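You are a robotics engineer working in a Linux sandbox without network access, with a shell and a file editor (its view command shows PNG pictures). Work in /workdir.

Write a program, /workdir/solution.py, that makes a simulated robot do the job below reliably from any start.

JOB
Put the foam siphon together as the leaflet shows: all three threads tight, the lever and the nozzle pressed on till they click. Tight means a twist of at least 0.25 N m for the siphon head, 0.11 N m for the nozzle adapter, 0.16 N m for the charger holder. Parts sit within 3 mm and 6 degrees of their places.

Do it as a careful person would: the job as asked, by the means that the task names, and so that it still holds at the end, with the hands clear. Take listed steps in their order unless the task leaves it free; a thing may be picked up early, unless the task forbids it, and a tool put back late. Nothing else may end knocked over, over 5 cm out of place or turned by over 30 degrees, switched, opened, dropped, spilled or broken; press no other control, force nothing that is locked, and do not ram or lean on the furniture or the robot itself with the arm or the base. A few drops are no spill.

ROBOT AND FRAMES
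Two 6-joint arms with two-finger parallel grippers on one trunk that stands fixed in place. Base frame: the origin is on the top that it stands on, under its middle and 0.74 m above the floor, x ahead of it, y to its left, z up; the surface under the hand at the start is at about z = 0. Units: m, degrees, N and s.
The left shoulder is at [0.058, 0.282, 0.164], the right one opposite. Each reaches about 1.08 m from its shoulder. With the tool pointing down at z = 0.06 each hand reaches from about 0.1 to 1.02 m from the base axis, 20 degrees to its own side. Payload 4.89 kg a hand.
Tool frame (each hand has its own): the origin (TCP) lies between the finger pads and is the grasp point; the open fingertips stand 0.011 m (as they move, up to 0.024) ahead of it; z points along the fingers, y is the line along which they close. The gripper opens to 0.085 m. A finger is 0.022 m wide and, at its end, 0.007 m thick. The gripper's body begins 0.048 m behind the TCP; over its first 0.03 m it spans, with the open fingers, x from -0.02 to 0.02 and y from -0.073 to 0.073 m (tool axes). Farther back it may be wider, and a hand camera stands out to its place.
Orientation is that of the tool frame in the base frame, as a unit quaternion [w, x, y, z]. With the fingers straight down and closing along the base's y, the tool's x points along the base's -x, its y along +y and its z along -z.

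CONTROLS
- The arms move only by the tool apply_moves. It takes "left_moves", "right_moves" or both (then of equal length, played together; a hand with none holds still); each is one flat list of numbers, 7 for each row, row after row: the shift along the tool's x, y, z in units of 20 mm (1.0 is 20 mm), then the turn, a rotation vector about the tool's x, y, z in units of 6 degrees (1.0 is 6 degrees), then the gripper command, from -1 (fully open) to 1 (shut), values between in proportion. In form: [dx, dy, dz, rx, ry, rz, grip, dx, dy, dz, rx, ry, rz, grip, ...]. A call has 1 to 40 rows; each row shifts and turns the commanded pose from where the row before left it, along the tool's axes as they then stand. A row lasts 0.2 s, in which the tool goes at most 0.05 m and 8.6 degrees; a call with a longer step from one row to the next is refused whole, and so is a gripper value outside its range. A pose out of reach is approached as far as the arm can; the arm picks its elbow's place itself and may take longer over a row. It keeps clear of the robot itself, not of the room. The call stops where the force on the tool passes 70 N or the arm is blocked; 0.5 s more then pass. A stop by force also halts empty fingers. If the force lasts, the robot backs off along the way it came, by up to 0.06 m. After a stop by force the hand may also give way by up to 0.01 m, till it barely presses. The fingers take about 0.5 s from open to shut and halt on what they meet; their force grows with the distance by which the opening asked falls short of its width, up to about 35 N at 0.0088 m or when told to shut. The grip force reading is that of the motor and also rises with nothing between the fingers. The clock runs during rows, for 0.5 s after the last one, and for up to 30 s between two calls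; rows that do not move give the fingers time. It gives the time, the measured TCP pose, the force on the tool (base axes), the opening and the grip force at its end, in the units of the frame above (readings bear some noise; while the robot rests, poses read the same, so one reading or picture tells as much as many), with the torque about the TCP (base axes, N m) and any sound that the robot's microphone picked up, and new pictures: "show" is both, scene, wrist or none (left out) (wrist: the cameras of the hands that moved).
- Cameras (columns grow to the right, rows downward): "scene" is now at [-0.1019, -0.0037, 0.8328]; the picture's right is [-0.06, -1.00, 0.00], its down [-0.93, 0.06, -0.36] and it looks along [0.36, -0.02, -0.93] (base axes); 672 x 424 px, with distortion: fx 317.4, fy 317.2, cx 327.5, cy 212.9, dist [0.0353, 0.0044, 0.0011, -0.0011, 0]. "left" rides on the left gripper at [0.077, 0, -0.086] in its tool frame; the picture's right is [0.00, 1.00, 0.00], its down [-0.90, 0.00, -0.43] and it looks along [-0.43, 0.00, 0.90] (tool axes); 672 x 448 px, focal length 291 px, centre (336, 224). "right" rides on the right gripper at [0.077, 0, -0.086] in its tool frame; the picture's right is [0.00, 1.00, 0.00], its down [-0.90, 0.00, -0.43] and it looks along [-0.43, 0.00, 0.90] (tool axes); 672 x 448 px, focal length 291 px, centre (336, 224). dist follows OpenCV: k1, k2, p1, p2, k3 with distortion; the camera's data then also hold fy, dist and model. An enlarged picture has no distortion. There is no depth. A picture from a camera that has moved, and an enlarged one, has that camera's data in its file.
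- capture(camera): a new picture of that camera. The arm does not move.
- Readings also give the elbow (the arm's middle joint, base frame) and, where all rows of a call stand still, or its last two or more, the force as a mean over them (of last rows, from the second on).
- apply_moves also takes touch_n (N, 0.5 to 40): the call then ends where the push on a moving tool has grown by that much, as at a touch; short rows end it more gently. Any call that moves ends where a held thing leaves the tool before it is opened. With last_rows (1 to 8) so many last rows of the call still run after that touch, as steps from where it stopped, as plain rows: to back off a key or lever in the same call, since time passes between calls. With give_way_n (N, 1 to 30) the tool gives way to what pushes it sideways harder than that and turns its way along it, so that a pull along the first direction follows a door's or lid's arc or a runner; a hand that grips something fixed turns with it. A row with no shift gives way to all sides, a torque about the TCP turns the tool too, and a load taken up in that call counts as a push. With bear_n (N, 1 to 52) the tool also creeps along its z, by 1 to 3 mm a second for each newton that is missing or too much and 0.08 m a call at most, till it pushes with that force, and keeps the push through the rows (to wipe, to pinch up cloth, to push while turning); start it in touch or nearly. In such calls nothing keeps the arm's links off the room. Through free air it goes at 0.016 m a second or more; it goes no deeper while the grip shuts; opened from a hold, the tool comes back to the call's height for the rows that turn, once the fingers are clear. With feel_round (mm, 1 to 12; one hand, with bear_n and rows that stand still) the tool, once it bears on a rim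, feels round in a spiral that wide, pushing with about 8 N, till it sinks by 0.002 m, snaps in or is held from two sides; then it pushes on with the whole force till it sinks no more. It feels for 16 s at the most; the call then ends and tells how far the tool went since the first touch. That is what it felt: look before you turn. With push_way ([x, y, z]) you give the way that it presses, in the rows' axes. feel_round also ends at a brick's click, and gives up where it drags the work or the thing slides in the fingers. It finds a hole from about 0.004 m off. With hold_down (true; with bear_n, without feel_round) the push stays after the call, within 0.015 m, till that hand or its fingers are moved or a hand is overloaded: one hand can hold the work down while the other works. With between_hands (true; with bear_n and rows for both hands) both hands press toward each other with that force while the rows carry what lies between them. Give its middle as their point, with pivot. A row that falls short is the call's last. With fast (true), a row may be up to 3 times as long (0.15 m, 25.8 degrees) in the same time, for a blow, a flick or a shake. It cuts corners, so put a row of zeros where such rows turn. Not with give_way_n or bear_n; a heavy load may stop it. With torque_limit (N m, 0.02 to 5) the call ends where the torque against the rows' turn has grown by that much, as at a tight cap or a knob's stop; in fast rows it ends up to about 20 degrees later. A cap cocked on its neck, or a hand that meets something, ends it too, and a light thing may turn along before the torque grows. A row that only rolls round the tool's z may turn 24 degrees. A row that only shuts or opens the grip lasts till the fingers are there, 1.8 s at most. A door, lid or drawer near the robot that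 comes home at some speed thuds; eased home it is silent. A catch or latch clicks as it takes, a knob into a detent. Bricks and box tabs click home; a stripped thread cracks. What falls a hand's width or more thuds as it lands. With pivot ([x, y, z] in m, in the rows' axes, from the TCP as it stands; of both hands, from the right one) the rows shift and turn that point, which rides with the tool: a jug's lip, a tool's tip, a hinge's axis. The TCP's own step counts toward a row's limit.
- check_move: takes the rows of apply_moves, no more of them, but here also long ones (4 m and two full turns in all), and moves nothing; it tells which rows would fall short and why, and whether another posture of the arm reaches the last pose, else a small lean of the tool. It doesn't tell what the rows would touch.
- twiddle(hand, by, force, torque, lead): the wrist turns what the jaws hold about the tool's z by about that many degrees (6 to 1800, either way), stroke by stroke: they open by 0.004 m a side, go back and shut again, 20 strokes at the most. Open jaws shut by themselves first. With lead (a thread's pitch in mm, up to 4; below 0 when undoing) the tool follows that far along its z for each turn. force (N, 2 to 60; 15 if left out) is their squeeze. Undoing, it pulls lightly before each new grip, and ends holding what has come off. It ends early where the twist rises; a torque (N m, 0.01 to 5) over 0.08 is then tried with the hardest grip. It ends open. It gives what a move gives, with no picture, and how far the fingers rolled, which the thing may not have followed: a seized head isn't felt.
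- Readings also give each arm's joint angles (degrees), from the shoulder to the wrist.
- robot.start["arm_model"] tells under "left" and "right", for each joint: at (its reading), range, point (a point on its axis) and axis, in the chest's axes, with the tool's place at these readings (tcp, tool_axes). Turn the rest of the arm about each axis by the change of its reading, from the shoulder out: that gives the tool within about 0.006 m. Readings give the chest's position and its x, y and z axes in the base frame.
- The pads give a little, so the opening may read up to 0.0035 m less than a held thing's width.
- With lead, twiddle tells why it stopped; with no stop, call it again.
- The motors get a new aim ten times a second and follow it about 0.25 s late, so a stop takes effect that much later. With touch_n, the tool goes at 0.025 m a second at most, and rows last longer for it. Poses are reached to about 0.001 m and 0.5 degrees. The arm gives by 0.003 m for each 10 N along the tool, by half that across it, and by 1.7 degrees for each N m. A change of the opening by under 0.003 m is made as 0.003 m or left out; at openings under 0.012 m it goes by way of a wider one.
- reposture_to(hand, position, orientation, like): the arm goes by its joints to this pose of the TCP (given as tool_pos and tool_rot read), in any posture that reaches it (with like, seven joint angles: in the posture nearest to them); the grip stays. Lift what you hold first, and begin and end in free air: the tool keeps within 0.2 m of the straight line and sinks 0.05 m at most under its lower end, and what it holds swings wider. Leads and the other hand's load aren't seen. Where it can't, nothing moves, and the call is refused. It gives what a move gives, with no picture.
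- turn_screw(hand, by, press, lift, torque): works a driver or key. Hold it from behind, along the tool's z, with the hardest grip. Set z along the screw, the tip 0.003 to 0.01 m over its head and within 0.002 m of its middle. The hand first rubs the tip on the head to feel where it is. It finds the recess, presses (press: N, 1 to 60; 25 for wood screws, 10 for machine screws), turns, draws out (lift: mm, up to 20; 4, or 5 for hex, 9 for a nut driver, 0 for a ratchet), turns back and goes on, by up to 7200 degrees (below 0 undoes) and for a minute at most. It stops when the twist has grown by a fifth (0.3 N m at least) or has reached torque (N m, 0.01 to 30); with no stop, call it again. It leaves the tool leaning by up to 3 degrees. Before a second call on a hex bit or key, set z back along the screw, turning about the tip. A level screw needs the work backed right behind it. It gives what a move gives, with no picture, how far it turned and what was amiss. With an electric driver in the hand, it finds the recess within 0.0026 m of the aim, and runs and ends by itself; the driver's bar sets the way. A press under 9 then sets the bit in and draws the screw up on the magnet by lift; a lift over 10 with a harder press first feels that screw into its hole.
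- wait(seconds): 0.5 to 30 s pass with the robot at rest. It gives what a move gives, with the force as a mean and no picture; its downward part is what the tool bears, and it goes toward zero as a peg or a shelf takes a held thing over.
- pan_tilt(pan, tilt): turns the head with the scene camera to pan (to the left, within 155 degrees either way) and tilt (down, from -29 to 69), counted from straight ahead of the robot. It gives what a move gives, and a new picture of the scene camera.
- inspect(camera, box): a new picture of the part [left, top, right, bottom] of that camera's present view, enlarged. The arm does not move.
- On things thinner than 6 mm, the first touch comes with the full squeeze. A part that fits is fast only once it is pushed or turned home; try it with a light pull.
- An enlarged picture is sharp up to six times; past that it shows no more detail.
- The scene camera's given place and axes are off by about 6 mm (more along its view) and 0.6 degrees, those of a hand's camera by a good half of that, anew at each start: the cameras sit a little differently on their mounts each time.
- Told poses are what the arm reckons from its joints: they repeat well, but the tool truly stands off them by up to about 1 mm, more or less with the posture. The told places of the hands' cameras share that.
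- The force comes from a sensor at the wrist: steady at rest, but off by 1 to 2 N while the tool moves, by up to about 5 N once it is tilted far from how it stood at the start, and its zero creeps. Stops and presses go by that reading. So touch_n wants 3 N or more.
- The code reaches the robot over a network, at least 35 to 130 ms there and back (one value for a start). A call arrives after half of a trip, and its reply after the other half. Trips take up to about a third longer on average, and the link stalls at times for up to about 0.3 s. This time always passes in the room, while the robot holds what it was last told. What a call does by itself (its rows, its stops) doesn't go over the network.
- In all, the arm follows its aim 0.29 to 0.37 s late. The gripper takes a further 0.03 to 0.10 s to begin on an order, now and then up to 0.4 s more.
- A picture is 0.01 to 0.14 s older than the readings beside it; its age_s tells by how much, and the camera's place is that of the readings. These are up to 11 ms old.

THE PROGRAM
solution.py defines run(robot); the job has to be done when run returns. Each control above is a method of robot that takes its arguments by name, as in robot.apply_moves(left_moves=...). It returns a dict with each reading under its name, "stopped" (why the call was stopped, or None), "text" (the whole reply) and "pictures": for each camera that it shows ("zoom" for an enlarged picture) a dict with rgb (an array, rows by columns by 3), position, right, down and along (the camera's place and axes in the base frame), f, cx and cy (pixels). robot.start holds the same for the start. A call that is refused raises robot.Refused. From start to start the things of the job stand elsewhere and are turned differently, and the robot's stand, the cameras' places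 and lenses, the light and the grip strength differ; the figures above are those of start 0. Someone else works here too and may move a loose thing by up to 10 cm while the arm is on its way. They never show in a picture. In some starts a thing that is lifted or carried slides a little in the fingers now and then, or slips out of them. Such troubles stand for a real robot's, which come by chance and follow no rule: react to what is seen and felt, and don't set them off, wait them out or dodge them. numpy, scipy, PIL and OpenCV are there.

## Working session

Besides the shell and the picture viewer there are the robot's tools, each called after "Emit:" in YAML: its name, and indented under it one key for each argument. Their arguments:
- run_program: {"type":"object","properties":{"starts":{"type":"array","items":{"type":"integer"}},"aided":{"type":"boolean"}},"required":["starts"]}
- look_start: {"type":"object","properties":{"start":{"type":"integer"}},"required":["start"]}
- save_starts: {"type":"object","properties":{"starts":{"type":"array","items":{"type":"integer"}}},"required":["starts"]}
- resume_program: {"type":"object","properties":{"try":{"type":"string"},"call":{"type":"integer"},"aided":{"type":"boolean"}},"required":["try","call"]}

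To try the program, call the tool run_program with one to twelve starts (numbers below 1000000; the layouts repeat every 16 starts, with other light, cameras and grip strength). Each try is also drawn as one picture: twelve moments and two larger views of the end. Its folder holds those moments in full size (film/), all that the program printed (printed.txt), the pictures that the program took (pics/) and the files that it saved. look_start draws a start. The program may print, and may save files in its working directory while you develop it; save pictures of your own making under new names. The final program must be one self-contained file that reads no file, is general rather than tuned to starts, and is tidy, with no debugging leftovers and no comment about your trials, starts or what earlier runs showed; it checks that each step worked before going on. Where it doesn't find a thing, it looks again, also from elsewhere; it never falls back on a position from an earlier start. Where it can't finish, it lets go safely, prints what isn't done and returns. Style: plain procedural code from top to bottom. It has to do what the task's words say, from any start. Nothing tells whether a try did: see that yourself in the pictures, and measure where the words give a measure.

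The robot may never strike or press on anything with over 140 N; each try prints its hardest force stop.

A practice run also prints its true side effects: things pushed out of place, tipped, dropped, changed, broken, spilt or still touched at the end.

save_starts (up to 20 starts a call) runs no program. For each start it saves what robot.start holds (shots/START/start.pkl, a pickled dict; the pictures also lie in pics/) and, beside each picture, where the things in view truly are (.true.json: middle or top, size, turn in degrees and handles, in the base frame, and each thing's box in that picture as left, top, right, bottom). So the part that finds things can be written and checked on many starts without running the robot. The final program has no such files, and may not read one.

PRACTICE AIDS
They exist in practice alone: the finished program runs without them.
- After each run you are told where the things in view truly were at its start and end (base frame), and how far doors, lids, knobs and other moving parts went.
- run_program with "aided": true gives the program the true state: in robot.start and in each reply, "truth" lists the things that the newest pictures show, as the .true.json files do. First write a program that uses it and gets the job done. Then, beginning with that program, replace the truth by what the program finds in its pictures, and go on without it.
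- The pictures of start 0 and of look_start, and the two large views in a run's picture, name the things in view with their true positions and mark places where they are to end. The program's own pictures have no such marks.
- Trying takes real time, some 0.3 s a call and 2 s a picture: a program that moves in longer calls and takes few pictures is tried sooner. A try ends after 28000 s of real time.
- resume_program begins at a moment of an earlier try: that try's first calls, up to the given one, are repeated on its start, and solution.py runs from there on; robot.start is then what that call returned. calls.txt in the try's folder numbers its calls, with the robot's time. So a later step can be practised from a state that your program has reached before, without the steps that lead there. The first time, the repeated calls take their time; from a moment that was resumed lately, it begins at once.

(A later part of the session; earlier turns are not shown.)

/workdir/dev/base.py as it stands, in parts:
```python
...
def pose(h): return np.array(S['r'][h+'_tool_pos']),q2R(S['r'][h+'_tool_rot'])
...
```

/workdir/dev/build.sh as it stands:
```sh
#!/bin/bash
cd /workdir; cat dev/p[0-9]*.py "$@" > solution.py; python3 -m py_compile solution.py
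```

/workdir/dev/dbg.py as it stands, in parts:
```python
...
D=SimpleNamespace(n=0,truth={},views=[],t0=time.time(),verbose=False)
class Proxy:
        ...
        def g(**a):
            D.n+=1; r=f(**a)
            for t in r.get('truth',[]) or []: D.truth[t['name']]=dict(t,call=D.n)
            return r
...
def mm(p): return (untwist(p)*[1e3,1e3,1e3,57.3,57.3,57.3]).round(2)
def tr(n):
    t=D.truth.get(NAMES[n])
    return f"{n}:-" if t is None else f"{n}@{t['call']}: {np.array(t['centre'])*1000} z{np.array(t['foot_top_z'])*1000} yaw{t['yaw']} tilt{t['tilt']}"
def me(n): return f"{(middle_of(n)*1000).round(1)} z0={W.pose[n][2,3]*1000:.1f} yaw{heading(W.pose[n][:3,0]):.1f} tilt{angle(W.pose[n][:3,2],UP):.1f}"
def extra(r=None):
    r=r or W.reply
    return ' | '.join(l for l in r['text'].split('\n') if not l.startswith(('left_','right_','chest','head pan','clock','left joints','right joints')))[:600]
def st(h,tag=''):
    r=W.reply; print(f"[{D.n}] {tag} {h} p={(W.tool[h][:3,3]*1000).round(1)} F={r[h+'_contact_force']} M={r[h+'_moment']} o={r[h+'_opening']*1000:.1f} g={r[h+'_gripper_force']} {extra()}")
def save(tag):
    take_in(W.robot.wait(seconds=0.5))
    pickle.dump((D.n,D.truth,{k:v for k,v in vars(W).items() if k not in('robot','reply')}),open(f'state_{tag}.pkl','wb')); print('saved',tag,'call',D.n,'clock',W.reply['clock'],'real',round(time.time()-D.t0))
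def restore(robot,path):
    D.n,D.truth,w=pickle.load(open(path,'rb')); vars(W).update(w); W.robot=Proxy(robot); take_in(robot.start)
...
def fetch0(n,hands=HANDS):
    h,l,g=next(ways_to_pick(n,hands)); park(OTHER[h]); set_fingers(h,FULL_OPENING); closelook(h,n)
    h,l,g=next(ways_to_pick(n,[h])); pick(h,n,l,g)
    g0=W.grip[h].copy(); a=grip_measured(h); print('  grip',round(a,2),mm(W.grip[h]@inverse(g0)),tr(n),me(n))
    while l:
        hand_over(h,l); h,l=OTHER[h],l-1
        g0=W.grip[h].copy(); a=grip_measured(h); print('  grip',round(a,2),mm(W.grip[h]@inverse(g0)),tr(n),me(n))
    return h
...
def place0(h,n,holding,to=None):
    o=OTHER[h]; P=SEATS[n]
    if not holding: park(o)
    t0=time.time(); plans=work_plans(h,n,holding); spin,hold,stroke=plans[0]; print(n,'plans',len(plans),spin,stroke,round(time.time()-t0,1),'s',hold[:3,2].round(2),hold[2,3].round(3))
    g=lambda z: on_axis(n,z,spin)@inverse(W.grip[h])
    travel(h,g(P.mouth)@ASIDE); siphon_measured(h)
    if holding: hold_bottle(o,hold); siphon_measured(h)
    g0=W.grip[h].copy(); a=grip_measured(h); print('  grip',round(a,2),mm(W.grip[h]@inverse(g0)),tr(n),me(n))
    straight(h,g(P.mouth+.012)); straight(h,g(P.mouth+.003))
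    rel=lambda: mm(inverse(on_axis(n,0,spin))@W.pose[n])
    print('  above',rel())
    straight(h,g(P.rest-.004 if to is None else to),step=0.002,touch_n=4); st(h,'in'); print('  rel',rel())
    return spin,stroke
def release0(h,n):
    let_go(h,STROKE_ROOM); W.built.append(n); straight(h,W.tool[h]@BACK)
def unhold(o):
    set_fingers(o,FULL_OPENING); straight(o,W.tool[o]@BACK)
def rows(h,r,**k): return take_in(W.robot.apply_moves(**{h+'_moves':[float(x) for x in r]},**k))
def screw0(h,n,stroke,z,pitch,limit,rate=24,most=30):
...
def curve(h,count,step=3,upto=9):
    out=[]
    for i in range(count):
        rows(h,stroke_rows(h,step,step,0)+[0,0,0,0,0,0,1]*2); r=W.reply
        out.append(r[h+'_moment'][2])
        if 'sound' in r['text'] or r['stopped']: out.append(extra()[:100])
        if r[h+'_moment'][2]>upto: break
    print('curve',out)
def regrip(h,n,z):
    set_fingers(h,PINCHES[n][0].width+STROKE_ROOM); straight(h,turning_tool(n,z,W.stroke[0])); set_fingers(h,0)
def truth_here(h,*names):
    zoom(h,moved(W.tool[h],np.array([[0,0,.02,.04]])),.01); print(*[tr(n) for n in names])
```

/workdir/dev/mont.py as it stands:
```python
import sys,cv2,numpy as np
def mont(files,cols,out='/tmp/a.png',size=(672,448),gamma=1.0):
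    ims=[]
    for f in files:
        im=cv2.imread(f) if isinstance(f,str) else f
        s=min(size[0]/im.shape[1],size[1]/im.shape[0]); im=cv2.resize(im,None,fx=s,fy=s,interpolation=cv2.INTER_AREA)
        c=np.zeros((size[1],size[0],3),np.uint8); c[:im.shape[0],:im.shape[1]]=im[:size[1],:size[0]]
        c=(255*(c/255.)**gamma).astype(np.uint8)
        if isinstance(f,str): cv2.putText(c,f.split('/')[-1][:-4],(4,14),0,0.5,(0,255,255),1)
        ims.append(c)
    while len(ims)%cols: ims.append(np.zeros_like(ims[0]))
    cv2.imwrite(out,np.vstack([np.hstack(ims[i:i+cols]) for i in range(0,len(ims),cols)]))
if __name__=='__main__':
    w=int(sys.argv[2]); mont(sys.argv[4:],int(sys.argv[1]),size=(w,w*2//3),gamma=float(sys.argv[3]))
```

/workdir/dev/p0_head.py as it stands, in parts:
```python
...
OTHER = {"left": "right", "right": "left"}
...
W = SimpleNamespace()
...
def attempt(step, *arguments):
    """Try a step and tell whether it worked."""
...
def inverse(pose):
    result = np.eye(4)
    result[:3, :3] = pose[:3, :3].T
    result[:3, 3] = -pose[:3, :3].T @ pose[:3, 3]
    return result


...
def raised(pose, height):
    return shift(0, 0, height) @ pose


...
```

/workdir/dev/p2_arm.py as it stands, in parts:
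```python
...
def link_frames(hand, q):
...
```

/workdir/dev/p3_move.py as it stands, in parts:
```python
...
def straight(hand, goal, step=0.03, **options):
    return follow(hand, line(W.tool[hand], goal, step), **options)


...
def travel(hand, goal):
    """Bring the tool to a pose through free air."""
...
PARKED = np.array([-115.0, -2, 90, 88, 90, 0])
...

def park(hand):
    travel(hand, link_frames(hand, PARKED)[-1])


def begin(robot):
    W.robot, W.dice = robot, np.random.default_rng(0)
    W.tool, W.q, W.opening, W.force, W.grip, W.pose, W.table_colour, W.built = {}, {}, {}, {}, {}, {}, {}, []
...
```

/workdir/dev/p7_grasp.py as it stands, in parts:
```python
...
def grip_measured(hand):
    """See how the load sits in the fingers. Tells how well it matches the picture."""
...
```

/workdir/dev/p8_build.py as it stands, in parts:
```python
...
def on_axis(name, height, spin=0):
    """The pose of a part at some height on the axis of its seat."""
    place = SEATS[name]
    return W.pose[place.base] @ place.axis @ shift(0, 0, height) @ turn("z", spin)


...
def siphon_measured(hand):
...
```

```bash
cd /workdir
cat > dev/t1.py <<'E'
def run1(robot):
    restore(robot,'/workdir/runs/028_start0/state_adapter_touch.pkl')
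    h='right'; n='adapter'
    regrip(h,n,.0373); curve(h,13,5,.18); W.pose[n]=on_axis(n,.037); release0(h,n); unhold('left'); siphon_measured(h); save('adapter')
    n='lever'; h=fetch0(n); save('lever_held')
    print('grip',mm(inverse(W.grip[h])))
    place0(h,n,True); truth_here(h,n,'head'); save('lever_in')
    for i in range(14):
        straight(h,raised(W.tool[h],0)) if 0 else None
        rows(h,[*(W.tool[h][:3,:3].T@[0,0,-.0015]/.02),0,0,0,1]+[0,0,0,0,0,0,1]*2); st(h,'press')
        if W.force[h][2]>50 or 'click' in W.reply['text']: break
    truth_here(h,n,'head')
E
dev/build.sh dev/dbg.py dev/t1.py
```

```text
(no output)
```

Emit:
resume_program:
  try: "028_start0"
  call: 356
  aided: true

```text
start 0: the program crashed; ended at 648 s after 23 calls; force stops 0; side effects: none; picture: runs/030_start0/film.png
truly, at the start (base frame, m): siphon bottle middle [0.295, 0.043, 0.073], turned -170.0 degrees; infusion sieve middle [0.38, 0.203, 0.018], turned -84.0 degrees; head gasket middle [0.24, 0.15, 0.023], turned 90.0 degrees; piston valve middle [0.178, 0.19, 0.012], turned 179.0 degrees; gas charger middle [0.144, -0.162, 0.033], turned 38.0 degrees; siphon head middle [0.087, 0.148, 0.028], turned 38.0 degrees; nozzle adapter middle [0.205, -0.216, 0.011], turned 28.0 degrees; siphon lever middle [0.406, 0.116, 0.008], turned -36.0 degrees; charger holder middle [0.161, 0.053, 0.015], turned -117.0 degrees; foam nozzle middle [0.111, -0.018, 0.008], turned 63.0 degrees; siphon leaflet middle [0.587, 0.032, 0.133], turned -90.0 degrees; gun valve middle [0.347, -0.401, 0.029], turned 90.0 degrees
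truly, at the end (base frame, m): siphon bottle middle [0.294, 0.043, 0.073], turned -176.0 degrees; head gasket middle [0.24, 0.15, 0.022], turned 90.0 degrees; gas charger middle [0.144, -0.162, 0.033], turned 38.0 degrees; siphon head middle [0.294, 0.043, 0.161], turned -164.0 degrees; nozzle adapter middle [0.309, 0.048, 0.188], turned -24.0 degrees; siphon lever middle [0.406, 0.116, 0.008], turned -36.0 degrees; charger holder middle [0.161, 0.053, 0.015], turned -117.0 degrees; sieve rack middle [0.28, 0.195, 0.017], turned -90.0 degrees; charger rack middle [0.32, -0.138, 0.019], turned -123.0 degrees; siphon leaflet middle [0.587, 0.032, 0.133], turned -90.0 degrees
curve [-0.03, 0.04, -0.03, 0.05, 0.01, 0.11, 0.14, 0.15, 0.18, 0.17, 0.15, 0.11, -0.02]
  siphon 0.54 [ 0.42 -0.59  0.22 -0.06 -0.12 -3.49]
saved adapter call 379 clock 648.0 real 62
Traceback (most recent call last):
  File "solution.py", line 1398, in run
    try: run1(robot)
         ~~~~^^^^^^^
  File "solution.py", line 1416, in run1
    n='lever'; h=fetch0(n); save('lever_held')
                 ~~~~~~^^^
  File "solution.py", line 1344, in fetch0
    h,l,g=next(ways_to_pick(n,hands)); park(OTHER[h]); set_fingers(h,FULL_OPENING); closelook(h,n)
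                                       ~~~~^^^^^^^^^^
  File "solution.py", line 507, in park
    travel(hand, link_frames(hand, PARKED)[-1])
    ~~~~~~^^^^^^^^^^^^^^^^^^^^^^^^^^^^^^^^^^^^^
  File "solution.py", line 494, in travel
    follow(hand, rows_along(hand, plan(hand, q_goal)))
                                  ~~~~^^^^^^^^^^^^^^
  File "solution.py", line 467, in plan
    raise Trouble(f"no free way for the {hand} arm")
<run_path>.Trouble: no free way for the left arm
```

```bash
cd /workdir; cut -c1-260 runs/030_start0/printed.txt | head -30
```

```text
curve [-0.03, 0.04, -0.03, 0.05, 0.01, 0.11, 0.14, 0.15, 0.18, 0.17, 0.15, 0.11, -0.02]
  siphon 0.54 [ 0.42 -0.59  0.22 -0.06 -0.12 -3.49]
saved adapter call 379 clock 648.0 real 62
Traceback (most recent call last):
  File "solution.py", line 1398, in run
    try: run1(robot)
         ~~~~^^^^^^^
  File "solution.py", line 1416, in run1
    n='lever'; h=fetch0(n); save('lever_held')
                 ~~~~~~^^^
  File "solution.py", line 1344, in fetch0
    h,l,g=next(ways_to_pick(n,hands)); park(OTHER[h]); set_fingers(h,FULL_OPENING); closelook(h,n)
                                       ~~~~^^^^^^^^^^
  File "solution.py", line 507, in park
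    travel(hand, link_frames(hand, PARKED)[-1])
    ~~~~~~^^^^^^^^^^^^^^^^^^^^^^^^^^^^^^^^^^^^^
  File "solution.py", line 494, in travel
    follow(hand, rows_along(hand, plan(hand, q_goal)))
                                  ~~~~^^^^^^^^^^^^^^
  File "solution.py", line 467, in plan
    raise Trouble(f"no free way for the {hand} arm")
<run_path>.Trouble: no free way for the left arm
```

```bash
cd /workdir; python3 - <<'E'
s=open('dev/p3_move.py').read()
s=s.replace('''def park(hand):
    travel(hand, link_frames(hand, PARKED)[-1])
''','''def park(hand):
    """Swing an arm out of the way, after the other one if that is in its way."""
    if not attempt(travel, hand, link_frames(hand, PARKED)[-1]):
        for arm in (OTHER[hand], hand):
            travel(arm, link_frames(arm, PARKED)[-1])
''')
open('dev/p3_move.py','w').write(s)
E
cat > dev/t1.py <<'E'
def press(h,count=14):
    for i in range(count):
        rows(h,[*(W.tool[h][:3,:3].T@[0,0,-.0015]/.02),0,0,0,1]+[0,0,0,0,0,0,1]*2); print('press',round(W.tool[h][2,3]*1000,1),W.force[h],extra()[:80] if 'sound' in W.reply['text'] or W.reply['stopped'] else '')
        if W.force[h][2]>50 or 'click' in W.reply['text']: break
def run1(robot):
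    restore(robot,'/workdir/runs/030_start0/state_adapter.pkl')
    n='lever'; h=fetch0(n); save('lever_held')
    print('grip',mm(inverse(W.grip[h])))
    place0(h,n,True); truth_here(h,n,'head'); save('lever_in')
    press(h)
    truth_here(h,n,'head')
E
dev/build.sh dev/dbg.py dev/t1.py
```

```text
(no output)
```

Emit:
resume_program:
  try: "030_start0"
  call: 379
  aided: true

```text
start 0: the program ran to its end; ended at 788 s after 72 calls; force stops 1, the hardest at 84 N; side effects: fs bottle is still touched; fs adapter is still touched; fs lever is still touched; picture: runs/031_start0/film.png
truly, at the start (base frame, m): siphon bottle middle [0.295, 0.043, 0.073], turned -170.0 degrees; infusion sieve middle [0.38, 0.203, 0.018], turned -84.0 degrees; head gasket middle [0.24, 0.15, 0.023], turned 90.0 degrees; piston valve middle [0.178, 0.19, 0.012], turned 179.0 degrees; gas charger middle [0.144, -0.162, 0.033], turned 38.0 degrees; siphon head middle [0.087, 0.148, 0.028], turned 38.0 degrees; nozzle adapter middle [0.205, -0.216, 0.011], turned 28.0 degrees; siphon lever middle [0.406, 0.116, 0.008], turned -36.0 degrees; charger holder middle [0.161, 0.053, 0.015], turned -117.0 degrees; foam nozzle middle [0.111, -0.018, 0.008], turned 63.0 degrees; siphon leaflet middle [0.587, 0.032, 0.133], turned -90.0 degrees; gun valve middle [0.347, -0.401, 0.029], turned 90.0 degrees
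truly, at the end (base frame, m): siphon bottle middle [0.295, 0.049, 0.074], turned -175.0 degrees; gas charger middle [0.144, -0.162, 0.033], turned 38.0 degrees; siphon head middle [0.296, 0.054, 0.162], turned -163.0 degrees; nozzle adapter middle [0.31, 0.059, 0.188], turned -24.0 degrees; siphon lever middle [0.294, 0.074, 0.202], turned -163.0 degrees; charger holder middle [0.161, 0.053, 0.015], turned -117.0 degrees; sieve rack middle [0.28, 0.195, 0.017], turned -90.0 degrees; charger rack middle [0.32, -0.138, 0.019], turned -123.0 degrees; siphon leaflet middle [0.587, 0.032, 0.133], turned -90.0 degrees
p=[416.6 130.6  85.9] F=[-0.3, -0.6, -0.2] M=[0.06, -0.01, 0.0] o=4.7 g=32.3 
  grip 0.64 [-1.09  0.57  0.95  0.   -0.27 -0.43] lever@401: [406. 116.  68.] z[60. 77.] yaw-23.0 tilt91 [406.3 117.1  66.9] z0=67.3 yaw-2.8 tilt90.9
  meet lever 0.87 [ 1.06  0.52  0.2  -1.23 -1.52  0.21]
  meet lever 0.76 [ 0.13  0.43 -1.28 -0.55 -0.31 -0.42]
[411] at left p=[422.7  82.3 128.2] F=[0.6, -0.8, 1.6] M=[0.25, 0.11, -0.05] o=30.4 g=0.0 
[-0.43 -0.41  0.41 -0.16 -0.07 -0.12]
[412] shut left p=[422.7  82.4 128.3] F=[0.7, -1.0, 1.9] M=[0.26, 0.12, -0.06] o=16.3 g=34.9 
[414] alone left p=[422.7  82.3 128.1] F=[0.8, -1.1, 1.8] M=[0.3, 0.13, -0.06] o=16.3 g=34.5 
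  grip 0.59 [ 2.56  0.06 -1.44 -0.14 -4.9  -0.81] lever@416: [412.  64. 107.] z[ 88. 126.] yaw-69.0 tilt32 [412.2  63.8 106.7] z0=105.5 yaw-69.1 tilt33.4
saved lever_held call 417 clock 736.8 real 134
grip [   0.48   -2.12   26.7   124.06 -125.55    5.25]
lever plans 8 0 (180, 0) 0.4 s [-0.32  0.88 -0.34] 0.098
  siphon 0.58 [-0.22  0.1   0.1  -0.14  0.02  0.1 ]
[424] at bottle right p=[298.2  34.2  98.7] F=[-1.7, 0.0, 1.1] M=[-0.08, -0.01, -0.2] o=85.1 g=0.0 
[425] holds right p=[298.4  34.3  98.9] F=[-1.5, -1.0, 1.5] M=[-0.19, 0.11, -0.18] o=56.0 g=34.9 
  siphon 0.59 [-0.34 -0.79 -0.06 -0.02 -0.01 -0.1 ]
  grip 0.77 [-2.34 -0.2   0.17 -0.12  4.91  0.46] lever@429: [297.  40. 224.] z[207. 240.] yaw-164.0 tilt3 [297.5  40.1 223.8] z0=221.4 yaw-163.9 tilt4.7
  above [-2.66  6.68 70.92  2.    1.34 -0.15]
[432] in left p=[294.   63.8 230.7] F=[-0.4, -0.6, 1.7] M=[0.01, -0.05, -0.02] o=16.0 g=34.6 stops so far: 1, the hardest at 84 N | stopped in row 3 (left hand): the force on the tool changed by as much as was asked; the commanded pose now lies on the row's line, as far along as the tool got
  rel [-2.92  6.86 70.92  2.    1.34 -0.15]
lever@434: [291.  77. 204.] z[187. 221.] yaw-163.0 tilt4 head@434: [294.  55. 162.] z[132. 193.] yaw-163.0 tilt4
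saved lever_in call 435 clock 769.0 real 184
press 230.7 [ 0.  -0.3  3.4] 
press 230.6 [ 0.  -0.7  7.9] 
press 230.5 [ 0.1 -1.1  9.9] 
press 230.3 [-0.2 -0.7 15.5] 
press 230.2 [ 0.  -1.5 17.9] 
press 230.1 [ 0.6 -0.9 19.8] 
press 230.2 [-0.9 -1.7 25. ] 
press 230.1 [-0.4 -1.8 27. ] 
press 230.0 [-0.9 -2.4 31.3] 
press 229.9 [-0.9 -2.4 33.5] 
press 229.9 [-0.4 -2.9 34.9] 
press 229.8 [ 0.  -2.9 39.6] 
press 229.7 [-0.7 -3.1 42.1] 
press 229.6 [-0.5 -2.6 46.9] 
lever@451: [294.  74. 202.] z[185. 220.] yaw-163.0 tilt6 head@451: [296.  54. 162.] z[132. 192.] yaw-163.0 tilt3
```

```bash
cd /workdir; cut -c1-200 runs/031_start0/printed.txt | head -22
```

```text
travel: no free way for the left arm
close 0.85 0.73 [406.6 116.1   7.7] z0=8.1 yaw-3.7 tilt90.8 lever@391: [406. 116.   8.] z[ 0. 16.] yaw-36.0 tilt90
  hover lever 0.49 [ 0.12  0.41  0.36 -0.69  0.09 -0.37]
[397] down right p=[416.8 130.1  25.4] F=[-0.5, 0.2, 0.2] M=[-0.07, -0.05, 0.0] o=18.1 g=0.0 
[398] shut right p=[416.8 130.1  25.5] F=[0.3, 0.0, 0.9] M=[-0.04, 0.04, 0.0] o=4.7 g=32.0 
[399] up right p=[416.6 130.6  85.9] F=[-0.3, -0.6, -0.2] M=[0.06, -0.01, 0.0] o=4.7 g=32.3 
  grip 0.64 [-1.09  0.57  0.95  0.   -0.27 -0.43] lever@401: [406. 116.  68.] z[60. 77.] yaw-23.0 tilt91 [406.3 117.1  66.9] z0=67.3 yaw-2.8 tilt90.9
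  meet lever 0.87 [ 1.06  0.52  0.2  -1.23 -1.52  0.21]
  meet lever 0.76 [ 0.13  0.43 -1.28 -0.55 -0.31 -0.42]
[411] at left p=[422.7  82.3 128.2] F=[0.6, -0.8, 1.6] M=[0.25, 0.11, -0.05] o=30.4 g=0.0 
[-0.43 -0.41  0.41 -0.16 -0.07 -0.12]
[412] shut left p=[422.7  82.4 128.3] F=[0.7, -1.0, 1.9] M=[0.26, 0.12, -0.06] o=16.3 g=34.9 
[414] alone left p=[422.7  82.3 128.1] F=[0.8, -1.1, 1.8] M=[0.3, 0.13, -0.06] o=16.3 g=34.5 
  grip 0.59 [ 2.56  0.06 -1.44 -0.14 -4.9  -0.81] lever@416: [412.  64. 107.] z[ 88. 126.] yaw-69.0 tilt32 [412.2  63.8 106.7] z0=105.5 yaw-69.1 tilt33.4
saved lever_held call 417 clock 736.8 real 134
grip [   0.48   -2.12   26.7   124.06 -125.55    5.25]
lever plans 8 0 (180, 0) 0.4 s [-0.32  0.88 -0.34] 0.098
  siphon 0.58 [-0.22  0.1   0.1  -0.14  0.02  0.1 ]
[424] at bottle right p=[298.2  34.2  98.7] F=[-1.7, 0.0, 1.1] M=[-0.08, -0.01, -0.2] o=85.1 g=0.0 
[425] holds right p=[298.4  34.3  98.9] F=[-1.5, -1.0, 1.5] M=[-0.19, 0.11, -0.18] o=56.0 g=34.9 
  siphon 0.59 [-0.34 -0.79 -0.06 -0.02 -0.01 -0.1 ]
  grip 0.77 [-2.34 -0.2   0.17 -0.12  4.91  0.46] lever@429: [297.  40. 224.] z[207. 240.] yaw-164.0 tilt3 [297.5  40.1 223.8] z0=221.4 yaw-163.9 tilt4.7
```

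```bash
cd /workdir
python3 - <<'E'
s=open('dev/dbg.py').read()
s=s.replace("    straight(h,g(P.mouth+.012)); straight(h,g(P.mouth+.003))","    straight(h,g(P.mouth+.05)); straight(h,g(P.mouth+.012)); straight(h,g(P.mouth+.003))")
s=s.replace("""    g0=W.grip[h].copy(); a=grip_measured(h); print('  grip',round(a,2),mm(W.grip[h]@inverse(g0)),tr(n),me(n))
    straight(h,g(""","""    g0=W.grip[h].copy(); a=grip_measured(h); print('  grip',round(a,2),mm(W.grip[h]@inverse(g0)),tr(n),me(n)); D.views+=[('grip',n,W.grip[h].copy(),D.last)]
    straight(h,g(""")
s+='''def press(h,count=14,step=.0015):
    out=[]
    for i in range(count):
        rows(h,[*(W.tool[h][:3,:3].T@[0,0,-step]/.02),0,0,0,1]+[0,0,0,0,0,0,1]*2); out.append((round(float(W.tool[h][2,3])*1000,1),float(W.force[h][2])))
        if 'sound' in W.reply['text'] or W.reply['stopped']: out.append(extra()[:140])
        if W.force[h][2]>50 or 'click' in W.reply['text']: break
    print('press',out)
_zoom=zoom
def zoom(*a):
    D.last=_zoom(*a); return D.last
'''
open('dev/dbg.py','w').write(s)
E
cat > dev/t1.py <<'E'
def run1(robot):
    restore(robot,'/workdir/runs/031_start0/state_lever_held.pkl')
    n='lever'; h='left'
    place0(h,n,True); truth_here(h,n,'head'); save('lever_in')
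    press(h); print(W.reply.keys(), W.reply.get('sound'))
    truth_here(h,n,'head'); print(mm(inverse(on_axis(n,0))@W.pose[n]))
E
dev/build.sh dev/dbg.py dev/t1.py
```

```text
(no output)
```

Emit:
resume_program:
  try: "031_start0"
  call: 417
  aided: true

```text
start 0: the program ran to its end; ended at 791 s after 35 calls; force stops 0; side effects: fs bottle is still touched; fs head is still touched; fs lever is still touched; picture: runs/032_start0/film.png
truly, at the start (base frame, m): siphon bottle middle [0.295, 0.043, 0.073], turned -170.0 degrees; infusion sieve middle [0.38, 0.203, 0.018], turned -84.0 degrees; head gasket middle [0.24, 0.15, 0.023], turned 90.0 degrees; piston valve middle [0.178, 0.19, 0.012], turned 179.0 degrees; gas charger middle [0.144, -0.162, 0.033], turned 38.0 degrees; siphon head middle [0.087, 0.148, 0.028], turned 38.0 degrees; nozzle adapter middle [0.205, -0.216, 0.011], turned 28.0 degrees; siphon lever middle [0.406, 0.116, 0.008], turned -36.0 degrees; charger holder middle [0.161, 0.053, 0.015], turned -117.0 degrees; foam nozzle middle [0.111, -0.018, 0.008], turned 63.0 degrees; siphon leaflet middle [0.587, 0.032, 0.133], turned -90.0 degrees; gun valve middle [0.347, -0.401, 0.029], turned 90.0 degrees
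truly, at the end (base frame, m): siphon bottle middle [0.295, 0.043, 0.073], turned -176.0 degrees; head gasket middle [0.24, 0.15, 0.022], turned 90.0 degrees; siphon head middle [0.295, 0.043, 0.161], turned -164.0 degrees; nozzle adapter middle [0.31, 0.047, 0.188], turned -24.0 degrees; siphon lever middle [0.287, 0.081, 0.168], turned -163.0 degrees; charger holder middle [0.161, 0.053, 0.015], turned -117.0 degrees; sieve rack middle [0.28, 0.195, 0.017], turned -90.0 degrees; charger rack middle [0.32, -0.138, 0.019], turned -123.0 degrees; siphon leaflet middle [0.587, 0.032, 0.133], turned -90.0 degrees; gun valve middle [0.347, -0.401, 0.029], turned 90.0 degrees
lever plans 8 0 (180, 0) 0.5 s [-0.32  0.88 -0.34] 0.098
  siphon 0.55 [-0.36  0.27  0.15 -0.15  0.04 -0.22]
[424] at bottle right p=[298.4  34.5  98.8] F=[-1.8, 0.0, 1.2] M=[-0.11, -0.02, -0.23] o=85.1 g=0.0 
[425] holds right p=[298.6  34.5  98.9] F=[-2.5, 1.7, 0.5] M=[0.07, -0.06, -0.21] o=56.0 g=34.8 
  siphon 0.59 [-0.35 -0.71  0.08 -0.01 -0.02  0.14]
  grip 0.76 [-0.49 -0.26  0.35 -0.38  0.9   0.42] lever@429: [298.  40. 223.] z[206. 240.] yaw-164.0 tilt3 [298.6  40.2 222.3] z0=221.1 yaw-164.0 tilt0.7
  above [-0.5  -0.64 44.63 -0.19  0.09 -0.06]
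[433] in left p=[291.   66.3 195.3] F=[-0.7, 0.4, 3.2] M=[0.05, -0.08, -0.02] o=16.0 g=34.6 
  rel [ 0.05  0.53 34.94 -0.03  0.07 -0.06]
lever@435: [286.  82. 170.] z[154. 187.] yaw-163.0 tilt3 head@435: [295.  44. 161.] z[133. 189.] yaw-164.0 tilt0
saved lever_in call 436 clock 772.1 real 124
press [(195.2, 6.4), (195.0, 11.1), (194.8, 13.9), (194.8, 16.4), (193.5, 19.8), (193.5, 20.5), (193.4, 25.8), (193.4, 27.6), (193.4, 32.0), (193.3, 36.6), (193.0, 38.9), (192.0, 39.6), (192.0, 44.9), (192.0, 46.0)]
dict_keys(['stopped', 'text', 'clock', 'left_tool_pos', 'left_tool_rot', 'left_contact_force', 'left_mean force', 'left_moment', 'left_opening', 'left_gripper_force', 'left_joint angles', 'left_elbow', 'right_tool_pos', 'right_tool_rot', 'right_contact_force', 'right_mean force', 'right_moment', 'right_opening', 'right_gripper_force', 'right_joint angles', 'right_elbow', "left joints allow a turn about the tool's z of", 'chest position', 'chest axes', 'head pan, tilt', 'truth', 'pictures']) None
lever@452: [287.  81. 168.] z[153. 183.] yaw-163.0 tilt0 head@452: [295.  43. 161.] z[133. 189.] yaw-164.0 tilt0
[-0.71  1.9  31.66  0.5   0.34  0.51]
```

```bash
cd /workdir; ls runs/032_start0 runs/032_start0/film; tail -22 runs/032_start0/calls.txt | cut -c1-220; python3 dev/mont.py 2 800 0.7 $(ls runs/032_start0/pics/*.png | tail -4)
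```

```text
runs/032_start0:
calls.txt
film
film.png
pics
printed.txt
solution.py
state_lever_in.pkl
views.pkl

runs/032_start0/film:
00_647s.png
01_647s.png
02_682s.png
03_682s.png
04_682s.png
05_723s.png
06_723s.png
07_761s.png
08_761s.png
09_761s.png
10_791s.png
11_791s.png
431 766.4 s apply_moves
432 767.7 s apply_moves
433 770.0 s apply_moves
434 771.0 s wait
435 771.1 s inspect
436 772.1 s wait
437 773.4 s apply_moves
438 774.7 s apply_moves
439 776.0 s apply_moves
440 777.3 s apply_moves
441 778.6 s apply_moves
442 779.9 s apply_moves
443 781.2 s apply_moves
444 782.5 s apply_moves
445 783.8 s apply_moves
446 785.1 s apply_moves
447 786.4 s apply_moves
448 787.7 s apply_moves
449 789.0 s apply_moves
450 790.3 s apply_moves
451 791.3 s wait
452 791.4 s inspect
```

View /tmp/a.png

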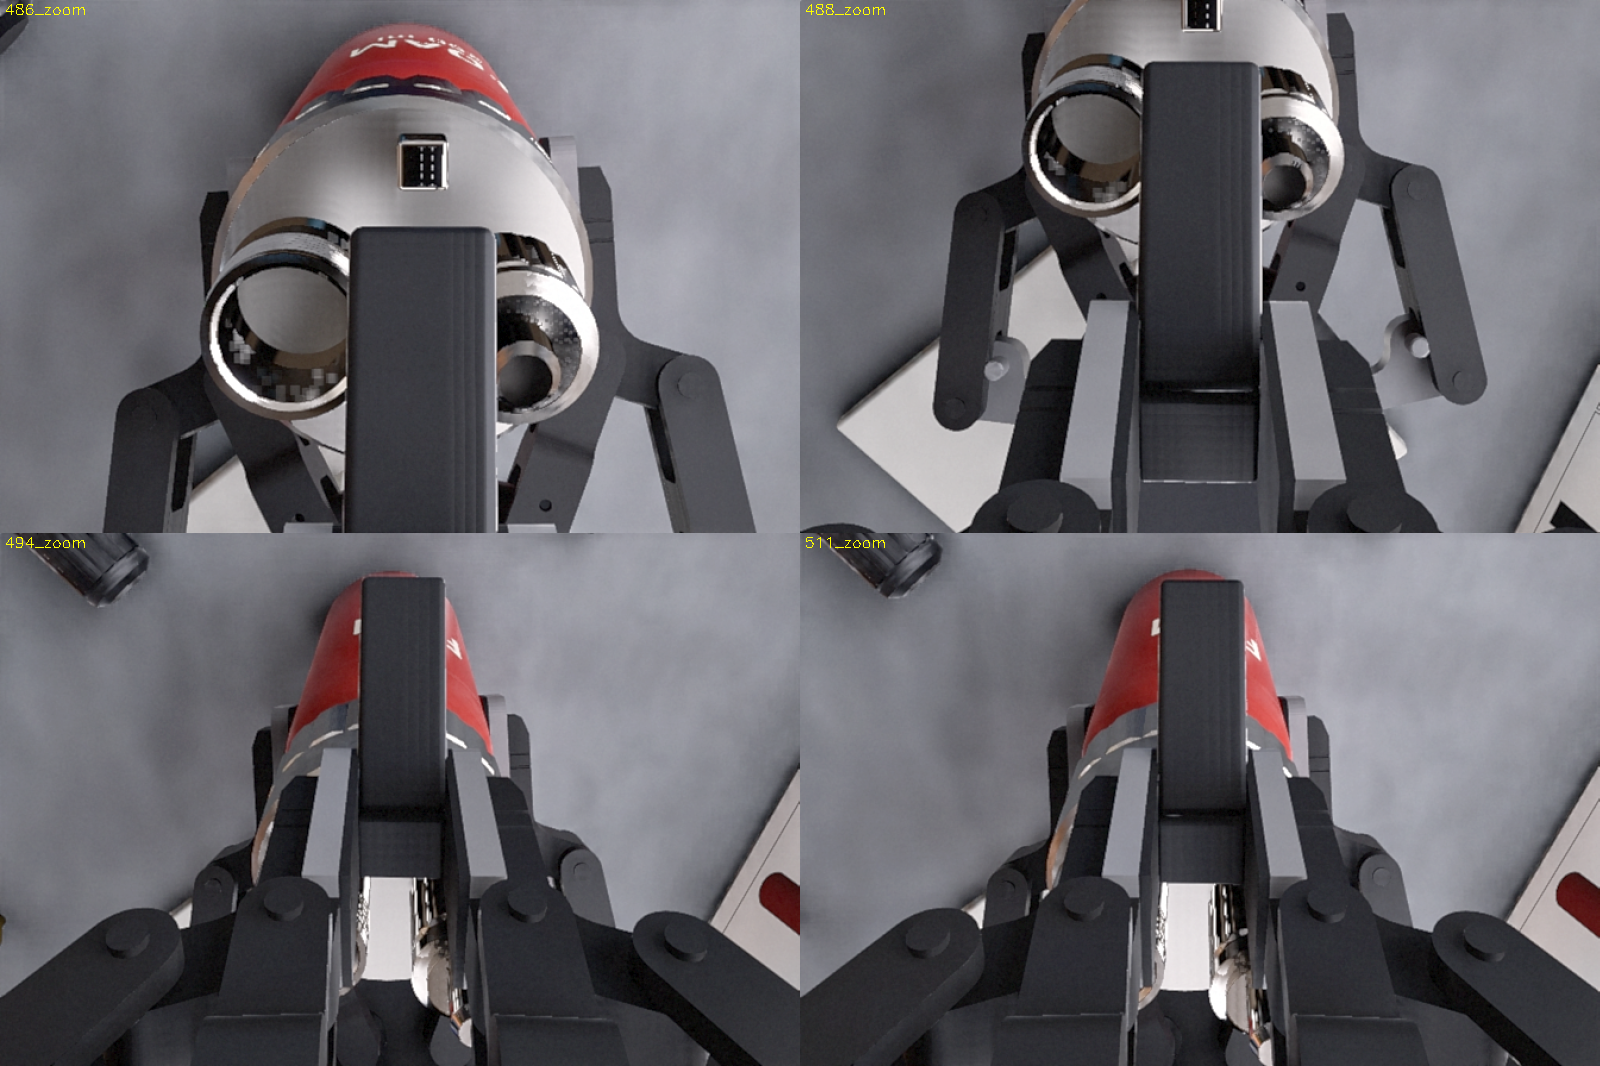

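```bash
cd /workdir; cat > dev/t1.py <<'E'
def run1(robot):
    restore(robot,'/workdir/runs/032_start0/state_lever_in.pkl')
    n='lever'; h='left'; known=set(W.reply.keys())
    for i in range(7):
        rows(h,[0,0,.0015/.02,0,0,0,1]+[0,0,0,0,0,0,1]*2); print(round(W.tool[h][2,3]*1000,1),W.force[h][2],{k:W.reply[k] for k in W.reply if k not in known},extra())
    print(W.reply['text'][-700:])
    truth_here(h,n,'head')
    straight(h,raised(W.tool[h],.004),step=.002,touch_n=8); st(h,'pull'); truth_here(h,n,'head')
E
dev/build.sh dev/dbg.py dev/t1.py
```

```text
(no output)
```

Emit:
resume_program:
  try: "032_start0"
  call: 436
  aided: true

```text
start 0: the program ran to its end; ended at 785 s after 12 calls; force stops 0; side effects: fs bottle is still touched; fs lever is still touched; picture: runs/033_start0/film.png
truly, at the start (base frame, m): siphon bottle middle [0.295, 0.043, 0.073], turned -170.0 degrees; infusion sieve middle [0.38, 0.203, 0.018], turned -84.0 degrees; head gasket middle [0.24, 0.15, 0.023], turned 90.0 degrees; piston valve middle [0.178, 0.19, 0.012], turned 179.0 degrees; gas charger middle [0.144, -0.162, 0.033], turned 38.0 degrees; siphon head middle [0.087, 0.148, 0.028], turned 38.0 degrees; nozzle adapter middle [0.205, -0.216, 0.011], turned 28.0 degrees; siphon lever middle [0.406, 0.116, 0.008], turned -36.0 degrees; charger holder middle [0.161, 0.053, 0.015], turned -117.0 degrees; foam nozzle middle [0.111, -0.018, 0.008], turned 63.0 degrees; siphon leaflet middle [0.587, 0.032, 0.133], turned -90.0 degrees; gun valve middle [0.347, -0.401, 0.029], turned 90.0 degrees
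truly, at the end (base frame, m): siphon bottle middle [0.295, 0.044, 0.073], turned -176.0 degrees; siphon head middle [0.295, 0.044, 0.161], turned -163.0 degrees; nozzle adapter middle [0.309, 0.048, 0.188], turned -24.0 degrees; siphon lever middle [0.287, 0.082, 0.168], turned -163.0 degrees; charger holder middle [0.161, 0.053, 0.015], turned -117.0 degrees; sieve rack middle [0.28, 0.195, 0.017], turned -90.0 degrees; charger rack middle [0.32, -0.138, 0.019], turned -123.0 degrees; siphon leaflet middle [0.587, 0.032, 0.133], turned -90.0 degrees
195.2 6.6 {"left joints allow a turn about the tool's z of": [140.0, -200.0]} 
195.0 11.2 {"left joints allow a turn about the tool's z of": [140.0, -200.0]} 
194.8 14.3 {"left joints allow a turn about the tool's z of": [140.0, -200.0]} 
194.8 16.8 {"left joints allow a turn about the tool's z of": [140.0, -200.0]} 
193.6 18.6 {"left joints allow a turn about the tool's z of": [140.0, -200.0], 'heard': 'snap'} heard: snap
193.6 21.8 {"left joints allow a turn about the tool's z of": [140.0, -200.0]} 
193.6 22.5 {"left joints allow a turn about the tool's z of": [140.0, -200.0]} 
t_opening: 0.016
left_gripper_force: 34.3
left_joint angles: [39.4, -6.4, 0.0, 118.2, 108.7, 91.8, -33.7]
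left_elbow: [0.019, 0.4439, 0.586]
right_tool_pos: [0.2985, 0.0339, 0.0988]
right_tool_rot: [-0.33, 0.671, -0.471, -0.468]
right_contact_force: [-0.9, -3.6, 2.0]
right_mean force: [-1.2, -2.34, 1.73]
right_moment: [-0.3, 0.02, -0.33]
right_opening: 0.056
right_gripper_force: 34.9
right_joint angles: [17.5, 20.0, 0.0, 140.9, 154.6, 20.3, -96.7]
right_elbow: [0.196, -0.3701, 0.5632]
left joints allow a turn about the tool's z of: [140.0, -200.0]
chest position: [0.0, 0.0001, 0.1641]
chest axes: [[1.0, 0.0, 0.0002], [0.0, 1.0, 0.0001], [-0.0002, -0.0001, 1.0]]
head pan, tilt: [-110.0, 39.9]
lever@445: [287.  81. 168.] z[153. 183.] yaw-163.0 tilt0 head@445: [295.  43. 161.] z[133. 189.] yaw-163.0 tilt0
[446] pull left p=[291.2  66.6 193.6] F=[-0.5, -0.9, 16.1] M=[-0.03, -0.06, 0.02] o=16.0 g=34.6 
lever@448: [287.  82. 168.] z[153. 183.] yaw-163.0 tilt0 head@448: [295.  44. 161.] z[133. 189.] yaw-163.0 tilt0
```

```bash
cd /workdir
sed -i "s/if 'sound' in W.reply\['text'\] or W.reply\['stopped'\]: out.append(extra()\[:140\])/if 'heard' in W.reply or W.reply['stopped']: out.append(extra()[:140])/; s/if W.force\[h\]\[2\]>50 or 'click' in W.reply\['text'\]: break/if W.force[h][2]>50 or 'heard' in W.reply: break/; s/if 'sound' in r\['text'\] or/if 'heard' in r or/" dev/dbg.py
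cat > dev/t1.py <<'E'
def run1(robot):
    restore(robot,'/workdir/runs/032_start0/state_lever_in.pkl')
    n='lever'; h='left'
    press(h); release0(h,n); W.pose[n]=on_axis(n,.034); unhold('right'); save('lever')
    n='charger'; h=fetch0(n); place0(h,n,False,.028); release0(h,n); truth_here(h,n,'head'); print(me(n)); save('charger')
    n='holder'; h=fetch0(n); save('holder_held')
    spin,W.stroke=place0(h,n,True,.04); z=(inverse(on_axis(n,0))@W.pose[n])[2,3]; truth_here(h,n,'head')
    save('holder_in')
    z=screw0(h,n,W.stroke,z,.0015,.08,most=20); truth_here(h,n,'head')
    save('holder_touch'); regrip(h,n,z); curve(h,20,4); truth_here(h,n,'head')
E
dev/build.sh dev/dbg.py dev/t1.py
```

```text
(no output)
```

Emit:
resume_program:
  try: "032_start0"
  call: 436
  aided: true

```text
start 0: the program ran to its end; ended at 1009 s after 130 calls; force stops 0; side effects: fs bottle is still touched; fs holder is still touched; picture: runs/034_start0/film.png
truly, at the start (base frame, m): siphon bottle middle [0.295, 0.043, 0.073], turned -170.0 degrees; infusion sieve middle [0.38, 0.203, 0.018], turned -84.0 degrees; head gasket middle [0.24, 0.15, 0.023], turned 90.0 degrees; piston valve middle [0.178, 0.19, 0.012], turned 179.0 degrees; gas charger middle [0.144, -0.162, 0.033], turned 38.0 degrees; siphon head middle [0.087, 0.148, 0.028], turned 38.0 degrees; nozzle adapter middle [0.205, -0.216, 0.011], turned 28.0 degrees; siphon lever middle [0.406, 0.116, 0.008], turned -36.0 degrees; charger holder middle [0.161, 0.053, 0.015], turned -117.0 degrees; foam nozzle middle [0.111, -0.018, 0.008], turned 63.0 degrees; siphon leaflet middle [0.587, 0.032, 0.133], turned -90.0 degrees; gun valve middle [0.347, -0.401, 0.029], turned 90.0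 degrees
truly, at the end (base frame, m): siphon bottle middle [0.295, 0.045, 0.073], turned -175.0 degrees; head gasket middle [0.24, 0.15, 0.022], turned 90.0 degrees; gas charger middle [0.28, 0.04, 0.2], turned 76.0 degrees; siphon head middle [0.295, 0.045, 0.161], turned -163.0 degrees; nozzle adapter middle [0.309, 0.049, 0.188], turned -24.0 degrees; siphon lever middle [0.286, 0.082, 0.168], turned -163.0 degrees; charger holder middle [0.28, 0.04, 0.215], turned -62.0 degrees; foam nozzle middle [0.111, -0.018, 0.008], turned 63.0 degrees; sieve rack middle [0.28, 0.195, 0.017], turned -90.0 degrees; charger rack middle [0.32, -0.138, 0.019], turned -123.0 degrees; siphon leaflet middle [0.587, 0.032, 0.133], turned -90.0 degrees
 87. ] F=[-0.4, -0.3, -0.1] M=[0.02, -0.04, -0.01] o=30.0 g=34.8 
  grip 0.5 [-0.72 -0.5  -0.71  0.12  0.25 -0.13] holder@498: [161.  53.  75.] z[59. 90.] yaw58.0 tilt90 [160.7  53.6  73.6] z0=73.6 yaw58.9 tilt90.1
  meet holder 0.81 [-0.68  0.99  0.49 -0.46  0.08 -0.03]
  meet holder 0.75 [ 0.01  0.28 -0.17  0.39 -0.22 -0.  ]
[509] at left p=[ 381.4 -107.9  128.2] F=[4.1, 0.0, 2.9] M=[0.38, 0.19, -0.46] o=44.1 g=0.0 
[ 0.3   0.22 -0.01  0.33  0.18  0.25]
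[510] shut left p=[ 381.5 -107.6  128. ] F=[4.2, 0.4, 3.1] M=[0.3, 0.2, -0.73] o=29.6 g=34.1 
[512] alone left p=[ 381.3 -107.7  127.9] F=[4.1, 0.1, 2.7] M=[0.35, 0.17, -0.45] o=29.6 g=34.7 
  grip 0.7 [ 1.98 -0.39 -1.3  -0.24 -2.81 -0.  ] holder@514: [ 370. -134.  109.] z[ 76. 143.] yaw-168.0 tilt58 [ 370.5 -133.3  110.8] z0=94.1 yaw120.3 tilt56.2
saved holder_held call 515 clock 929.1 real 145
holder plans 160 120 (280, 100) 2.3 s [ 0.44  0.76 -0.47] 0.065
  siphon 0.58 [ 0.15 -0.32  0.04 -0.03 -0.04 -0.08]
[521] at bottle right p=[290.7  36.8  64.6] F=[-1.8, 0.6, 1.8] M=[-0.24, 0.08, -0.22] o=85.1 g=0.1 
[522] holds right p=[290.6  36.6  65. ] F=[-3.0, -0.5, 4.3] M=[-0.24, 0.16, -0.29] o=57.6 g=34.6 
  siphon 0.53 [-0.27 -0.45 -0.03 -0.04  0.02  0.02]
  grip 0.58 [-0.05  0.23  0.63  0.26 -0.23  0.02] holder@526: [314.  11. 310.] z[279. 341.] yaw61.0 tilt3 [313.2  10.9 311. ] z0=281.0 yaw-43.4 tilt0.6
  above [ -0.68   0.1  103.25  -0.09  -0.05  -0.27]
[530] in left p=[281.1  39.7 253.8] F=[0.0, 0.3, 0.9] M=[-0.04, -0.02, 0.0] o=29.6 g=34.5 stopped in row 25 (left hand): the force on the tool changed by as much as was asked; the commanded pose now lies on the row's line, as far along as the tool got
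  rel [-0.93 -0.55 57.25 -0.19 -0.09  0.24]
holder@532: [280.  41. 220.] z[189. 251.] yaw61.0 tilt3 head@532: [295.  44. 161.] z[133. 189.] yaw-163.0 tilt0
saved holder_in call 533 clock 967.5 real 216
[538] s0 44 z57.1 m0=-0.02 left p=[280.5  40.2 254.9] F=[-0.7, 0.2, 1.2] M=[-0.04, -0.04, -0.04] o=30.0 g=34.5 stopped in row 4 (left hand): the torque grew by the amount asked; the commanded pose is now the measured one
holder@540: [281.  40. 215.] z[185. 245.] yaw19.0 tilt0 head@540: [295.  45. 161.] z[133. 189.] yaw-163.0 tilt0
saved holder_touch call 541 clock 977.0 real 236
curve [0.01, 0.01, 0.01, 0.01, 0.01, 0.01, 0.01, 0.01, 0.01, 0.0, 0.01, 0.0, 0.01, 0.0, 0.01, 0.0, 0.01, 0.0, 0.0, -0.01]
holder@566: [280.  40. 215.] z[185. 245.] yaw-62.0 tilt0 head@566: [295.  45. 161.] z[133. 189.] yaw-163.0 tilt0
```

```bash
cd /workdir; cut -c1-190 runs/034_start0/printed.txt | head -50
```

```text
press [(195.2, 6.6), (195.0, 11.2), (194.8, 14.4), (194.8, 16.9), (193.4, 20.1), 'heard: snap']
saved lever call 446 clock 786.5 real 31
close 0.83 0.65 [ 144.  -162.1   33.1] z0=0.6 yaw0.3 tilt0.6 charger@455: [ 144. -162.   33.] z[ 0. 65.] yaw38.0 tilt0
  hover charger 0.69 [ 0.   -0.04 -0.12 -0.41  0.37  0.  ]
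[461] down left p=[ 144.  -161.5   64.8] F=[-0.5, -0.2, 0.7] M=[0.04, -0.07, -0.01] o=31.5 g=0.0 
[462] shut left p=[ 143.8 -161.4   64.9] F=[-0.8, -0.2, 1.3] M=[0.09, -0.1, -0.01] o=17.3 g=34.7 
[463] up left p=[ 144.5 -161.3  125.5] F=[-0.6, -0.3, -0.1] M=[0.06, -0.08, -0.03] o=17.3 g=35.0 
  grip 0.62 [ 0.95 -1.07 -0.23 -0.94 -0.91 -0.  ] charger@465: [ 145. -162.   93.] z[ 60. 125.] yaw38.0 tilt0 [ 144.4 -161.6   93.9] z0=61.4 yaw0.3 tilt1.3
charger plans 17 200 (180, 0) 0.1 s [-0. -0. -1.] 0.36
  siphon 0.57 [-0.17 -0.16  0.02 -0.03 -0.01  0.13]
  grip 0.59 [ 0.16 -0.04 -0.2  -0.09 -0.06 -0.01] charger@470: [314.  15. 269.] z[236. 302.] yaw74.0 tilt1 [313.2  14.7 270.2] z0=237.7 yaw36.6 tilt0.1
  above [-0.1   0.3  59.46  0.05  0.01  0.27]
[474] in left p=[280.9  39.6 232. ] F=[-0.3, 0.2, 1.4] M=[0.0, -0.02, -0.01] o=17.3 g=34.4 stopped in row 15 (left hand): the force on the tool changed by as much as was asked; the commanded
  rel [-0.65 -0.16 34.76 -0.14 -0.11 -0.2 ]
charger@478: [280.  39. 199.] z[167. 232.] yaw74.0 tilt0 head@478: [295.  44. 161.] z[133. 189.] yaw-163.0 tilt0
[280.1  39.3 200.6] z0=168.1 yaw36.6 tilt0.2
saved charger call 479 clock 847.9 real 78
close 0.9 0.81 [160.7  53.   15.2] z0=15.3 yaw58.7 tilt90.3 holder@488: [161.  53.  15.] z[ 0. 30.] yaw-117.0 tilt90
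  hover holder 0.71 [ 0.37 -1.6  -0.05 -0.02  0.08  0.  ]
[494] down right p=[152.2  58.5  27.5] F=[-0.3, 0.2, 0.7] M=[-0.06, -0.02, 0.02] o=44.1 g=0.0 
[495] shut right p=[152.2  58.6  27.6] F=[-0.1, 0.0, 1.3] M=[-0.05, 0.0, 0.02] o=30.0 g=34.3 
[496] up right p=[152.6  58.4  87. ] F=[-0.4, -0.3, -0.1] M=[0.02, -0.04, -0.01] o=30.0 g=34.8 
  grip 0.5 [-0.72 -0.5  -0.71  0.12  0.25 -0.13] holder@498: [161.  53.  75.] z[59. 90.] yaw58.0 tilt90 [160.7  53.6  73.6] z0=73.6 yaw58.9 tilt90.1
  meet holder 0.81 [-0.68  0.99  0.49 -0.46  0.08 -0.03]
  meet holder 0.75 [ 0.01  0.28 -0.17  0.39 -0.22 -0.  ]
[509] at left p=[ 381.4 -107.9  128.2] F=[4.1, 0.0, 2.9] M=[0.38, 0.19, -0.46] o=44.1 g=0.0 
[ 0.3   0.22 -0.01  0.33  0.18  0.25]
[510] shut left p=[ 381.5 -107.6  128. ] F=[4.2, 0.4, 3.1] M=[0.3, 0.2, -0.73] o=29.6 g=34.1 
[512] alone left p=[ 381.3 -107.7  127.9] F=[4.1, 0.1, 2.7] M=[0.35, 0.17, -0.45] o=29.6 g=34.7 
  grip 0.7 [ 1.98 -0.39 -1.3  -0.24 -2.81 -0.  ] holder@514: [ 370. -134.  109.] z[ 76. 143.] yaw-168.0 tilt58 [ 370.5 -133.3  110.8] z0=94.1 yaw120.3 tilt56.2
saved holder_held call 515 clock 929.1 real 145
holder plans 160 120 (280, 100) 2.3 s [ 0.44  0.76 -0.47] 0.065
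  siphon 0.58 [ 0.15 -0.32  0.04 -0.03 -0.04 -0.08]
[521] at bottle right p=[290.7  36.8  64.6] F=[-1.8, 0.6, 1.8] M=[-0.24, 0.08, -0.22] o=85.1 g=0.1 
[522] holds right p=[290.6  36.6  65. ] F=[-3.0, -0.5, 4.3] M=[-0.24, 0.16, -0.29] o=57.6 g=34.6 
  siphon 0.53 [-0.27 -0.45 -0.03 -0.04  0.02  0.02]
  grip 0.58 [-0.05  0.23  0.63  0.26 -0.23  0.02] holder@526: [314.  11. 310.] z[279. 341.] yaw61.0 tilt3 [313.2  10.9 311. ] z0=281.0 yaw-43.4 tilt0.6
  above [ -0.68   0.1  103.25  -0.09  -0.05  -0.27]
[530] in left p=[281.1  39.7 253.8] F=[0.0, 0.3, 0.9] M=[-0.04, -0.02, 0.0] o=29.6 g=34.5 stopped in row 25 (left hand): the force on the tool changed by as much as was asked; the commanded 
  rel [-0.93 -0.55 57.25 -0.19 -0.09  0.24]
holder@532: [280.  41. 220.] z[189. 251.] yaw61.0 tilt3 head@532: [295.  44. 161.] z[133. 189.] yaw-163.0 tilt0
saved holder_in call 533 clock 967.5 real 216
[538] s0 44 z57.1 m0=-0.02 left p=[280.5  40.2 254.9] F=[-0.7, 0.2, 1.2] M=[-0.04, -0.04, -0.04] o=30.0 g=34.5 stopped in row 4 (left hand): the torque grew by the amount asked; the commande
holder@540: [281.  40. 215.] z[185. 245.] yaw19.0 tilt0 head@540: [295.  45. 161.] z[133. 189.] yaw-163.0 tilt0
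saved holder_touch call 541 clock 977.0 real 236
curve [0.01, 0.01, 0.01, 0.01, 0.01, 0.01, 0.01, 0.01, 0.01, 0.0, 0.01, 0.0, 0.01, 0.0, 0.01, 0.0, 0.01, 0.0, 0.0, -0.01]
holder@566: [280.  40. 215.] z[185. 245.] yaw-62.0 tilt0 head@566: [295.  45. 161.] z[133. 189.] yaw-163.0 tilt0
```

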